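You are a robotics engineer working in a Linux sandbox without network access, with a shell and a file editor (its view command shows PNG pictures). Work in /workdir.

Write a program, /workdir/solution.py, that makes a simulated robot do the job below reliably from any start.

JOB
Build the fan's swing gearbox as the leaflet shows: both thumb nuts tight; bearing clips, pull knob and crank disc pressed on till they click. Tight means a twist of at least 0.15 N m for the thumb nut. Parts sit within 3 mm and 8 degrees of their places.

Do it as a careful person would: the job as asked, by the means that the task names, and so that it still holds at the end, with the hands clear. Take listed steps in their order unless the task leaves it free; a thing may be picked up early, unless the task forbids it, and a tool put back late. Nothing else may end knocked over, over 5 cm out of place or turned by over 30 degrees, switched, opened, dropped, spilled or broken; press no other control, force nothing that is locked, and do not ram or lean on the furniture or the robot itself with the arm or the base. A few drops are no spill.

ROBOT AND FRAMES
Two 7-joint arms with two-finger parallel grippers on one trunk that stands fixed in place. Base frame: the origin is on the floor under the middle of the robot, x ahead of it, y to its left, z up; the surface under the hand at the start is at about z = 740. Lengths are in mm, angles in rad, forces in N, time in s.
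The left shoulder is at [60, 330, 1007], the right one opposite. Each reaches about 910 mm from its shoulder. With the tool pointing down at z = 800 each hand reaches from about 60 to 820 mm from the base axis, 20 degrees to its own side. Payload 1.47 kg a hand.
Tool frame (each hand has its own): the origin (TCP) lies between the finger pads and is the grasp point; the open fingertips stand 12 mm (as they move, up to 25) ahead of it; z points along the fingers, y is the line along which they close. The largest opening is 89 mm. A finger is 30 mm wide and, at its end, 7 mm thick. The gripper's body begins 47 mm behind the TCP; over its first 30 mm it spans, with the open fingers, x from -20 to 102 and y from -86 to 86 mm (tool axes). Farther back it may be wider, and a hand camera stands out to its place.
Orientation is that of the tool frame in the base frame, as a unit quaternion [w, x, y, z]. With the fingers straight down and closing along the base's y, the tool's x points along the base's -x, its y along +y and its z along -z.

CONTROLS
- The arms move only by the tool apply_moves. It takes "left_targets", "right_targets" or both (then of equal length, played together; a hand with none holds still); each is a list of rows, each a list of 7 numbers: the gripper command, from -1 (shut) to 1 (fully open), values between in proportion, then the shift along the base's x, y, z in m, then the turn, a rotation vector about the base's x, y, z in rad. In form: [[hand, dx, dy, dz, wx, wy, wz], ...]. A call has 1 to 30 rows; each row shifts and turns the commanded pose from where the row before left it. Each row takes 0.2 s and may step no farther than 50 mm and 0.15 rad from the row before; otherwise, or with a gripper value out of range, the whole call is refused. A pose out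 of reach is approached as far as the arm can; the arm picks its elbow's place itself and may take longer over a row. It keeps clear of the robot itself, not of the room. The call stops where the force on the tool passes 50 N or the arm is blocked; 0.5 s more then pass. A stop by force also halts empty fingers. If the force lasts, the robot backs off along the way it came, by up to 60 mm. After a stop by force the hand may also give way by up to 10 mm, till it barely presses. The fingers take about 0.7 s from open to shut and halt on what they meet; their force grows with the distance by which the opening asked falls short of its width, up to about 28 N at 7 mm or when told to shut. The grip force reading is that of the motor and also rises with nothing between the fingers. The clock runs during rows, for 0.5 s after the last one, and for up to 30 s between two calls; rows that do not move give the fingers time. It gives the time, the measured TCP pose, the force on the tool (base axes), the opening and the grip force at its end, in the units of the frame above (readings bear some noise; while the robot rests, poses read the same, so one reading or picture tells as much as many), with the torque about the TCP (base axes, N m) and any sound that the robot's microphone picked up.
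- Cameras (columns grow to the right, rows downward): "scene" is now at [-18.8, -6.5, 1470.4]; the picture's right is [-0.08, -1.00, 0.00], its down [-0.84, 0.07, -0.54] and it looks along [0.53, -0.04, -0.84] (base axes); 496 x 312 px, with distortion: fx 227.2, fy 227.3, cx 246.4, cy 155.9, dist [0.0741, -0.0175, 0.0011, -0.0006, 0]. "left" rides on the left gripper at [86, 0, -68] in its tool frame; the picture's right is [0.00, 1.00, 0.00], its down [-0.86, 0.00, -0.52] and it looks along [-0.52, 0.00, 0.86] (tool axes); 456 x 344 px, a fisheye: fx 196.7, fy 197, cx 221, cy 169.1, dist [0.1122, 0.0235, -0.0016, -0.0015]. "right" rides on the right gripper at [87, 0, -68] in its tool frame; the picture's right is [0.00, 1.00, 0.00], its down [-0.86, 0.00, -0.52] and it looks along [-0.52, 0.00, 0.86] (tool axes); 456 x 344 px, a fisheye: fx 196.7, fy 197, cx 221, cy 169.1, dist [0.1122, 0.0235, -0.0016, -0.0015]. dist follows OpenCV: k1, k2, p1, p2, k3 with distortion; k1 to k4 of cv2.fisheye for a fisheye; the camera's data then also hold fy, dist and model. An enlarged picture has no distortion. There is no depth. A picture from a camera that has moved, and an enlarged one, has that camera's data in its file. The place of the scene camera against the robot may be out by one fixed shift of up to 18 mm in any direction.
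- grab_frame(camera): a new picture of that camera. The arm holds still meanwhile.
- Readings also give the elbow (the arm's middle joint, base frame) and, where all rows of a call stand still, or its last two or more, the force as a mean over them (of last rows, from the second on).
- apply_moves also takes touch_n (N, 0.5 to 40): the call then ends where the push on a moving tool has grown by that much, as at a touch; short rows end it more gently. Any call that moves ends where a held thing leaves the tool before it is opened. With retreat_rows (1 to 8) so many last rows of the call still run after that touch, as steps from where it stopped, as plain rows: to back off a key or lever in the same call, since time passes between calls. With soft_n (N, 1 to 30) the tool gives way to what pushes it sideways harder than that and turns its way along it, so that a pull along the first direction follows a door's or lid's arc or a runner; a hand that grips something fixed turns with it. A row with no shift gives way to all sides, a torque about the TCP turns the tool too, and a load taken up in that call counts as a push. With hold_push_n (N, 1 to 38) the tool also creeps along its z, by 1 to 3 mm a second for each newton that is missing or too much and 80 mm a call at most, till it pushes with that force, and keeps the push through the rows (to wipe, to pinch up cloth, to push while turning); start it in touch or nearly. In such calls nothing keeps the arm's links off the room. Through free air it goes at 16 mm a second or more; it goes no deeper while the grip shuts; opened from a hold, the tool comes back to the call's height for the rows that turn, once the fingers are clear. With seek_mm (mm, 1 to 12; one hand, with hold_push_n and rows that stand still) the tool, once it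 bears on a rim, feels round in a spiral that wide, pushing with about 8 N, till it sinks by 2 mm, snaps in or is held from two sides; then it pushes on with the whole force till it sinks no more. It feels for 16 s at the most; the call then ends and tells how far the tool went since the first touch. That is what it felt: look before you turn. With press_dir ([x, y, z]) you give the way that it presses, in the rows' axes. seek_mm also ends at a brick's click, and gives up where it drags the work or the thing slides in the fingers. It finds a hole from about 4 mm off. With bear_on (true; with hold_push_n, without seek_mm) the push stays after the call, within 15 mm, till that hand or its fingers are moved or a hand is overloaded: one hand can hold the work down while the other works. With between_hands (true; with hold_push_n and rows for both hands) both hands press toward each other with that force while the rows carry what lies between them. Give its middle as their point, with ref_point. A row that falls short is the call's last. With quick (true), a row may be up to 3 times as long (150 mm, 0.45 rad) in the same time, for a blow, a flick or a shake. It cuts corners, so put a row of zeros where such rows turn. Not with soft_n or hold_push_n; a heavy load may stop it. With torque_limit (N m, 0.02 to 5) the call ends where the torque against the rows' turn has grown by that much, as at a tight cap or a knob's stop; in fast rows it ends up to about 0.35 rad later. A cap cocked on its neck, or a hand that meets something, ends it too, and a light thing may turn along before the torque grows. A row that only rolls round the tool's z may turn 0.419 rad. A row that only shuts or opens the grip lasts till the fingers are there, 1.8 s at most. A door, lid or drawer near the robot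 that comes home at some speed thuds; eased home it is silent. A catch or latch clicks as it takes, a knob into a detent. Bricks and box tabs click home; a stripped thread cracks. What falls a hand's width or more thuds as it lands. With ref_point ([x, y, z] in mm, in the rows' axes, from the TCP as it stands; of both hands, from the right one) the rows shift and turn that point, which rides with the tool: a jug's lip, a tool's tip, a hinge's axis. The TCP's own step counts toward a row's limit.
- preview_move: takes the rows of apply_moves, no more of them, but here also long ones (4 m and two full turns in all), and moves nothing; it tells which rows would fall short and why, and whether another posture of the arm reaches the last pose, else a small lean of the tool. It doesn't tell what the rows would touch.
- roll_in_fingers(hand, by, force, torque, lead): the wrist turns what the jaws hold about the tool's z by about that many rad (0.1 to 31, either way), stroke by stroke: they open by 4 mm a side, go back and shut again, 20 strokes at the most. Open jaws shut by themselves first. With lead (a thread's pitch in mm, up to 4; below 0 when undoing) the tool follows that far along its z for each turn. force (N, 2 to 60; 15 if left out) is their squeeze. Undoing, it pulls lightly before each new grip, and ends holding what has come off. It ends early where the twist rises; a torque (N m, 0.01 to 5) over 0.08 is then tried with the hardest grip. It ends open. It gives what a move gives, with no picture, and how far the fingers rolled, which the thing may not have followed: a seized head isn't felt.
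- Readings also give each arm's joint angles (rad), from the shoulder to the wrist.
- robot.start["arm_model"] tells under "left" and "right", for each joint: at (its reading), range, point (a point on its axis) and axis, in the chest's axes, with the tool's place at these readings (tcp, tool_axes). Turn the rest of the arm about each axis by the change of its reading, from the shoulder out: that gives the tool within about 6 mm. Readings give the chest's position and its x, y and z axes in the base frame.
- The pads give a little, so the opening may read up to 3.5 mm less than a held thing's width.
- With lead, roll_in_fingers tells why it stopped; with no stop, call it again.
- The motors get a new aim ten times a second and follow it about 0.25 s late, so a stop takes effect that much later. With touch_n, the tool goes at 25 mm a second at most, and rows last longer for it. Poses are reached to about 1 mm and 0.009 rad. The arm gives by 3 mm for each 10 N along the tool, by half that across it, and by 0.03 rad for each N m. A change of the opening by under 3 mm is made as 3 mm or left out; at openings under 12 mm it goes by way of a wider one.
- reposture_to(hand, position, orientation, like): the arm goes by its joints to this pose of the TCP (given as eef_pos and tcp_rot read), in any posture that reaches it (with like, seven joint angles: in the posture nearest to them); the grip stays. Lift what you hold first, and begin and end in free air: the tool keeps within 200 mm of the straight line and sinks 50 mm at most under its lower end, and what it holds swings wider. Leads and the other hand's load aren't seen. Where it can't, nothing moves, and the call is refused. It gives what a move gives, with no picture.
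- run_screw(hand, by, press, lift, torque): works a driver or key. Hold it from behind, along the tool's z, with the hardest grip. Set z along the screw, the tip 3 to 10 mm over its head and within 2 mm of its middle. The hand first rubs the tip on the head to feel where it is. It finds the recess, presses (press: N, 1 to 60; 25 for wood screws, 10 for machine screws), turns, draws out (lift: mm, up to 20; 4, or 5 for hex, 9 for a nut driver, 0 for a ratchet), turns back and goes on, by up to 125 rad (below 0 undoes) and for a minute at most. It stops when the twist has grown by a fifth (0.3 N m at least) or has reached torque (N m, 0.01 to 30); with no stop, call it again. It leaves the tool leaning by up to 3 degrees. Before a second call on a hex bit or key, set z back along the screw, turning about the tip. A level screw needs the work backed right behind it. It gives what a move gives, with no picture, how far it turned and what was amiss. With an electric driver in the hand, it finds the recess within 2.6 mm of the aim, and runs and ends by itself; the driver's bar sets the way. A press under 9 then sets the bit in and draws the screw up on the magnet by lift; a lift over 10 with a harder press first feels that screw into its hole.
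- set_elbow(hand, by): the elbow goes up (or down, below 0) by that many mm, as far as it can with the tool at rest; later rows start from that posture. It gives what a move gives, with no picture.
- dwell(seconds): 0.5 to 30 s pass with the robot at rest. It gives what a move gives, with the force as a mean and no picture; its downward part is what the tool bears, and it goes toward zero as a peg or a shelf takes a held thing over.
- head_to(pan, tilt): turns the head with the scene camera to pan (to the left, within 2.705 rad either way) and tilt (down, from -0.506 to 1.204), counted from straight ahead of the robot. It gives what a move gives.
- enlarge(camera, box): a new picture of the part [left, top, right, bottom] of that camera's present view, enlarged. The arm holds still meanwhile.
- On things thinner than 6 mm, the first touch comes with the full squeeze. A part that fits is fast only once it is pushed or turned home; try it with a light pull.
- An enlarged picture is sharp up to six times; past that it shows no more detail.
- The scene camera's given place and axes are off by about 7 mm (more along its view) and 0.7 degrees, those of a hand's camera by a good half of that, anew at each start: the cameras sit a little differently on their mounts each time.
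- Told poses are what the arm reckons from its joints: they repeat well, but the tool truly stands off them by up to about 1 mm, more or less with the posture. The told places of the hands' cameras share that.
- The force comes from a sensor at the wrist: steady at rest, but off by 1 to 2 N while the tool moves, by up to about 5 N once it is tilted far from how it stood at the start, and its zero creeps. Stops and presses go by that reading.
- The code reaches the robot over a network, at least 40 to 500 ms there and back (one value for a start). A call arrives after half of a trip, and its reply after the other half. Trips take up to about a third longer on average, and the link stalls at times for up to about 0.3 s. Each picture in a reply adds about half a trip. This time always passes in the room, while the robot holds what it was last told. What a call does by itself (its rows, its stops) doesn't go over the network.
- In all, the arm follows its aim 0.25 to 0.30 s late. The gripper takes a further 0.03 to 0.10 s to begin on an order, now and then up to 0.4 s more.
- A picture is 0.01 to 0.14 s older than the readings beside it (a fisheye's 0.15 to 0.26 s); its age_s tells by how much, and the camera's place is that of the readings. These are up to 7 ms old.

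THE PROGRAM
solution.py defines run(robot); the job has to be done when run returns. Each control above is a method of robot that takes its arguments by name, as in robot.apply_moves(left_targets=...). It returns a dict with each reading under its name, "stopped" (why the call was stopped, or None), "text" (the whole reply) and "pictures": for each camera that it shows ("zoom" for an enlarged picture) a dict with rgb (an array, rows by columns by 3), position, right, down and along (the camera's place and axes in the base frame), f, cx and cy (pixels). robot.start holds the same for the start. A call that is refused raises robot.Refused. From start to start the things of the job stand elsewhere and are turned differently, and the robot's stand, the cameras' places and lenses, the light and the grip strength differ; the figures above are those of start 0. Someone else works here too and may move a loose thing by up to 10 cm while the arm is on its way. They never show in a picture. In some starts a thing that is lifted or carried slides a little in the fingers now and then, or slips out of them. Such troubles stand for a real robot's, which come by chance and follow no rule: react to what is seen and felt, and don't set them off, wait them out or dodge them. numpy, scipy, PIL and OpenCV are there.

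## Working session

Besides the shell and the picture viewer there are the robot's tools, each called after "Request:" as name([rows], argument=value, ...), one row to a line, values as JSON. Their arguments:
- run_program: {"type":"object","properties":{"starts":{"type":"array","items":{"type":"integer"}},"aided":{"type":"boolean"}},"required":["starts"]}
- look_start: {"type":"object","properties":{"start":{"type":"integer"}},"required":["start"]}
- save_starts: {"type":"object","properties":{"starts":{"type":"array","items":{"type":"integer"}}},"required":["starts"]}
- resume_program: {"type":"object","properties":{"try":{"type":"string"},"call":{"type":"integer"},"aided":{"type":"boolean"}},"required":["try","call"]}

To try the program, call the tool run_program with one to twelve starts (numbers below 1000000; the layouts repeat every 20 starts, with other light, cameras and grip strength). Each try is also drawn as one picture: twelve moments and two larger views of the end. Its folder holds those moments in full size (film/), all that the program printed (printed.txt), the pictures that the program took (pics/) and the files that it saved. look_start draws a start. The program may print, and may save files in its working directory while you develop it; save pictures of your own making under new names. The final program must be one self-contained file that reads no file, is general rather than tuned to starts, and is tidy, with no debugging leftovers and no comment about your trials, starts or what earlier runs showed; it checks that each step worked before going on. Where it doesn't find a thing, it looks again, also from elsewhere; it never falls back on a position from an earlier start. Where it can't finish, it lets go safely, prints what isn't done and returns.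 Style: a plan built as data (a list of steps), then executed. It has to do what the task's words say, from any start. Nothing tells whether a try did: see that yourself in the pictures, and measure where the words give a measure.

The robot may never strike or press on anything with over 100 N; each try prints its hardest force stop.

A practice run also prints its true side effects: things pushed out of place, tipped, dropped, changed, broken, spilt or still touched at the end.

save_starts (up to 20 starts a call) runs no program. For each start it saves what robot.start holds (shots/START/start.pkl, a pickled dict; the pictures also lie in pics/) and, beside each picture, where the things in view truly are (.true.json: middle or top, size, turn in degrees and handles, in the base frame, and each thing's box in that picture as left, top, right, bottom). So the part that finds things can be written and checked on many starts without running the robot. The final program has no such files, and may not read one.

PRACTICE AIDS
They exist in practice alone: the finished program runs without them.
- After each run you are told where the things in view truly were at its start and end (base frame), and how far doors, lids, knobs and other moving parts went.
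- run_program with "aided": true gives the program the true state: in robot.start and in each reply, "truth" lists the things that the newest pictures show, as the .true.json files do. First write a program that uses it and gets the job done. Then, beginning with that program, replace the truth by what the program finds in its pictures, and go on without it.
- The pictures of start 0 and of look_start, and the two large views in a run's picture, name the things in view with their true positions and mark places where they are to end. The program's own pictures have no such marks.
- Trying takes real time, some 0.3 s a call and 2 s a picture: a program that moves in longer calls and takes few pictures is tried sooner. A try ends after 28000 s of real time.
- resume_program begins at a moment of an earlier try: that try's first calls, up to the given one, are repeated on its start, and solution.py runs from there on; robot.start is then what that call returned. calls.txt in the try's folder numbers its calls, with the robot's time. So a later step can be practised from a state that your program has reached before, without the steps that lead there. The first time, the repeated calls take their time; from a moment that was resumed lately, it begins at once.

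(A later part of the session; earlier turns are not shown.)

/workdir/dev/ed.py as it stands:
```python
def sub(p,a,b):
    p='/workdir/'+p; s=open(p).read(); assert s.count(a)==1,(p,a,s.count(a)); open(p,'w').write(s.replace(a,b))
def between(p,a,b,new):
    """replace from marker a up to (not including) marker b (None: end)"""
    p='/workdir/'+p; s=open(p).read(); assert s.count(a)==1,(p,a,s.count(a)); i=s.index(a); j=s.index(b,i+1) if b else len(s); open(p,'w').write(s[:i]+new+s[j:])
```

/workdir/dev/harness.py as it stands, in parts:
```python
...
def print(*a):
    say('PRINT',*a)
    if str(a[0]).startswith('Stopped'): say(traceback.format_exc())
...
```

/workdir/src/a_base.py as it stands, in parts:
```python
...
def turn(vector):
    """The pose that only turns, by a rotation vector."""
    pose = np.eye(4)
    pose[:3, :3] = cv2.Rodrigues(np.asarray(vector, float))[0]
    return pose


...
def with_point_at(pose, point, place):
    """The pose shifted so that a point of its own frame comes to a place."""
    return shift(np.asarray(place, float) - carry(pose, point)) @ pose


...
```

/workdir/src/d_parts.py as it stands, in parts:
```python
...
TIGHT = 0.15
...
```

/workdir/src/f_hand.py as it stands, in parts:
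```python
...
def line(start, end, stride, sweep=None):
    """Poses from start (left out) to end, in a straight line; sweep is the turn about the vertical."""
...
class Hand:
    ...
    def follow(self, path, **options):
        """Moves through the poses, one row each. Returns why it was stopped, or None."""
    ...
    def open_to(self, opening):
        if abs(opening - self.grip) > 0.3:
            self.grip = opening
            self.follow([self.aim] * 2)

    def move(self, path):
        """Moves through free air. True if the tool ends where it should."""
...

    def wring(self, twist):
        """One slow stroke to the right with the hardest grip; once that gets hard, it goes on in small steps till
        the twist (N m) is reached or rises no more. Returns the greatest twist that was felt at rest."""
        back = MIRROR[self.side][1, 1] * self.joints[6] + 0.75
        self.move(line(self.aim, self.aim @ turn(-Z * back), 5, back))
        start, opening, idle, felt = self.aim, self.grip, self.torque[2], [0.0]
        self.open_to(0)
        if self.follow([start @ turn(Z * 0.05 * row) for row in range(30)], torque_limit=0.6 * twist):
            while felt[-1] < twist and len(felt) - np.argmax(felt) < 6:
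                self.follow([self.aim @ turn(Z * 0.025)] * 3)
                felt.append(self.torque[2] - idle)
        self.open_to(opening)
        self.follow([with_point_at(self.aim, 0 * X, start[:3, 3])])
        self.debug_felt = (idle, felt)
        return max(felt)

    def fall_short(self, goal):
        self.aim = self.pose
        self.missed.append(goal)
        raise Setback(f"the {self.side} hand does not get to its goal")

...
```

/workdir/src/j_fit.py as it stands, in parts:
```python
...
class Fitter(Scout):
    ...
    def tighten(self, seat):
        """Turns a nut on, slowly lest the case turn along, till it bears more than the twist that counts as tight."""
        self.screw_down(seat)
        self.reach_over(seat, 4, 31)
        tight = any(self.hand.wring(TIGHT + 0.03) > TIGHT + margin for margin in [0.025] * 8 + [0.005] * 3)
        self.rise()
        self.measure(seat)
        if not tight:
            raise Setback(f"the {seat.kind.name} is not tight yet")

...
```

```bash
cd /workdir && cut -c1-200 runs/035_start218/out.txt
```

```text
start 682.1 q7 0.702 T [-0.01, -0.03, -0.01] o 30.4 [-104.0] [-90.0] None
roll 0.10 694.7 q7 0.798 T [-0.02, 0.0, -0.02] o 32.3 [-138.0] [-90.0] the twist at the wrist rose to the torque asked for
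  after 695.7 q7 0.798 T [-0.01, 0.0, -0.02] o 32.3 [-138.0] [-90.0] None
roll 0.13 707.3 q7 0.826 T [-0.01, -0.02, -0.02] o 32.3 [-140.0] [-90.0] the twist at the wrist rose to the torque asked for
  after 708.3 q7 0.826 T [-0.02, -0.01, -0.01] o 32.3 [-140.0] [-90.0] None
roll 0.15 719.6 q7 0.883 T [-0.04, 0.0, -0.02] o 32.3 [-144.0] [-90.0] the twist at the wrist rose to the torque asked for
  after 720.7 q7 0.883 T [-0.04, 0.0, -0.02] o 32.3 [-144.0] [-90.0] None
roll 0.17 731.7 q7 0.920 T [-0.03, -0.03, -0.01] o 32.3 [-147.0] [-89.0] the twist at the wrist rose to the torque asked for
  after 732.7 q7 0.920 T [-0.03, -0.02, -0.01] o 32.3 [-147.0] [-89.0] None
roll 0.20 744.3 q7 0.972 T [-0.04, -0.01, -0.01] o 32.3 [-149.0] [-90.0] the twist at the wrist rose to the torque asked for
  after 745.4 q7 0.972 T [-0.05, -0.02, -0.02] o 32.3 [-149.0] [-90.0] None
roll 0.20 757.0 q7 1.035 T [-0.05, 0.01, -0.02] o 32.3 [-152.0] [-91.0] the twist at the wrist rose to the torque asked for
  after 758.1 q7 1.035 T [-0.04, -0.01, -0.02] o 32.3 [-152.0] [-91.0] None
roll 0.22 769.6 q7 1.049 T [-0.04, 0.0, -0.01] o 32.3 [-153.0] [-93.0] the twist at the wrist rose to the torque asked for
  after 770.6 q7 1.049 T [-0.04, 0.01, -0.01] o 32.3 [-153.0] [-93.0] None
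roll 0.24 781.9 q7 1.084 T [-0.03, 0.0, -0.01] o 32.3 [-155.0] [-94.0] the twist at the wrist rose to the torque asked for
  after 783.0 q7 1.084 T [-0.04, 0.01, -0.02] o 32.3 [-155.0] [-94.0] None
back 787.9 q7 -0.597 T [-0.03, 0.0, -0.01] o 32.3 [-155.0] [-94.0] None
shut 789.1 q7 -0.597 T [0.0, -0.01, -0.03] o 22.0 [-154.0] [-94.0] None
 step 790.4 q7 -0.576 T [0.0, -0.03, 0.12] o 22.0 [-154.0] [-94.0] None
 step 791.6 q7 -0.559 T [-0.04, -0.13, 0.11] o 22.0 [-154.0] [-94.0] None
 step 792.9 q7 -0.534 T [-0.02, 0.0, 0.09] o 22.0 [-154.0] [-94.0] None
 step 794.1 q7 -0.513 T [-0.01, 0.04, 0.09] o 21.7 [-154.0] [-94.0] None
 step 795.4 q7 -0.489 T [-0.05, 0.01, 0.09] o 21.7 [-154.0] [-94.0] None
 step 796.6 q7 -0.464 T [-0.06, 0.02, 0.02] o 21.7 [-154.0] [-94.0] None
 step 797.9 q7 -0.442 T [-0.04, 0.01, 0.07] o 21.7 [-154.0] [-94.0] None
 step 799.1 q7 -0.421 T [-0.01, 0.01, 0.09] o 21.3 [-154.0] [-94.0] None
 step 800.4 q7 -0.400 T [0.01, -0.01, 0.09] o 21.3 [-154.0] [-94.0] None
 step 801.6 q7 -0.379 T [-0.03, 0.01, 0.15] o 21.3 [-155.0] [-94.0] None
 step 802.9 q7 -0.354 T [-0.05, -0.01, 0.19] o 21.3 [-155.0] [-94.0] None
 step 804.1 q7 -0.332 T [-0.01, 0.0, 0.15] o 21.7 [-155.0] [-94.0] None
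 step 805.4 q7 -0.312 T [0.0, 0.02, 0.2] o 21.7 [-155.0] [-94.0] None
 step 806.6 q7 -0.283 T [-0.04, -0.01, 0.22] o 21.7 [-156.0] [-94.0] None
 step 807.9 q7 -0.264 T [-0.05, 0.0, 0.18] o 21.7 [-156.0] [-94.0] None
 step 809.1 q7 -0.239 T [-0.02, -0.03, 0.2] o 21.7 [-156.0] [-94.0] None
 step 810.4 q7 -0.220 T [-0.05, 0.0, 0.18] o 22.0 [-157.0] [-94.0] None
 step 811.6 q7 -0.199 T [-0.01, -0.05, 0.2] o 22.0 [-157.0] [-94.0] None
 step 812.9 q7 -0.175 T [-0.02, -0.04, 0.16] o 22.0 [-157.0] [-94.0] None
 step 814.1 q7 -0.143 T [-0.08, -0.05, 0.17] o 22.0 [-157.0] [-94.0] None
 step 815.4 q7 -0.122 T [0.0, -0.02, 0.12] o 22.0 [-157.0] [-94.0] None
 step 816.6 q7 -0.101 T [-0.03, -0.01, 0.12] o 22.0 [-157.0] [-94.0] None
 step 817.9 q7 -0.079 T [-0.05, -0.01, 0.12] o 22.0 [-157.0] [-94.0] None
 step 819.1 q7 -0.058 T [-0.02, 0.03, 0.12] o 22.0 [-158.0] [-94.0] None
 step 820.4 q7 -0.033 T [-0.06, -0.05, 0.13] o 22.0 [-158.0] [-94.0] None
 step 821.6 q7 -0.010 T [-0.03, 0.01, 0.09] o 22.0 [-158.0] [-94.0] None
 step 822.9 q7 0.010 T [0.0, 0.02, 0.05] o 21.7 [-158.0] [-94.0] None
 step 824.1 q7 0.033 T [-0.11, 0.0, 0.07] o 21.7 [-158.0] [-94.0] None
 step 825.4 q7 0.063 T [-0.09, -0.03, 0.01] o 21.7 [-158.0] [-94.0] None
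 step 826.6 q7 0.087 T [-0.1, -0.01, 0.03] o 21.7 [-158.0] [-94.0] None
 step 827.9 q7 0.110 T [-0.12, -0.03, 0.1] o 21.3 [-158.0] [-94.0] None
 step 829.1 q7 0.131 T [-0.08, -0.05, 0.13] o 21.3 [-158.0] [-94.0] None
 step 830.4 q7 0.152 T [-0.07, -0.04, 0.13] o 21.3 [-158.0] [-94.0] None
 step 831.6 q7 0.171 T [-0.11, 0.0, 0.2] o 21.3 [-158.0] [-94.0] None
 step 832.9 q7 0.195 T [-0.02, 0.03, 0.14] o 21.7 [-158.0] [-94.0] None
 step 834.1 q7 0.222 T [-0.16, 0.0, 0.21] o 21.7 [-159.0] [-94.0] None
 step 835.4 q7 0.243 T [-0.01, -0.06, 0.18] o 21.7 [-159.0] [-95.0] None
 step 836.6 q7 0.271 T [-0.02, -0.05, 0.25] o 21.7 [-160.0] [-95.0] None
 step 837.9 q7 0.290 T [0.04, -0.03, 0.18] o 21.7 [-160.0] [-95.0] None
 step 839.1 q7 0.309 T [0.06, -0.02, 0.18] o 21.7 [-160.0] [-95.0] None
open 840.4 q7 0.318 T [-0.05, -0.01, -0.01] o 30.8 [-160.0] [-95.0] None
```

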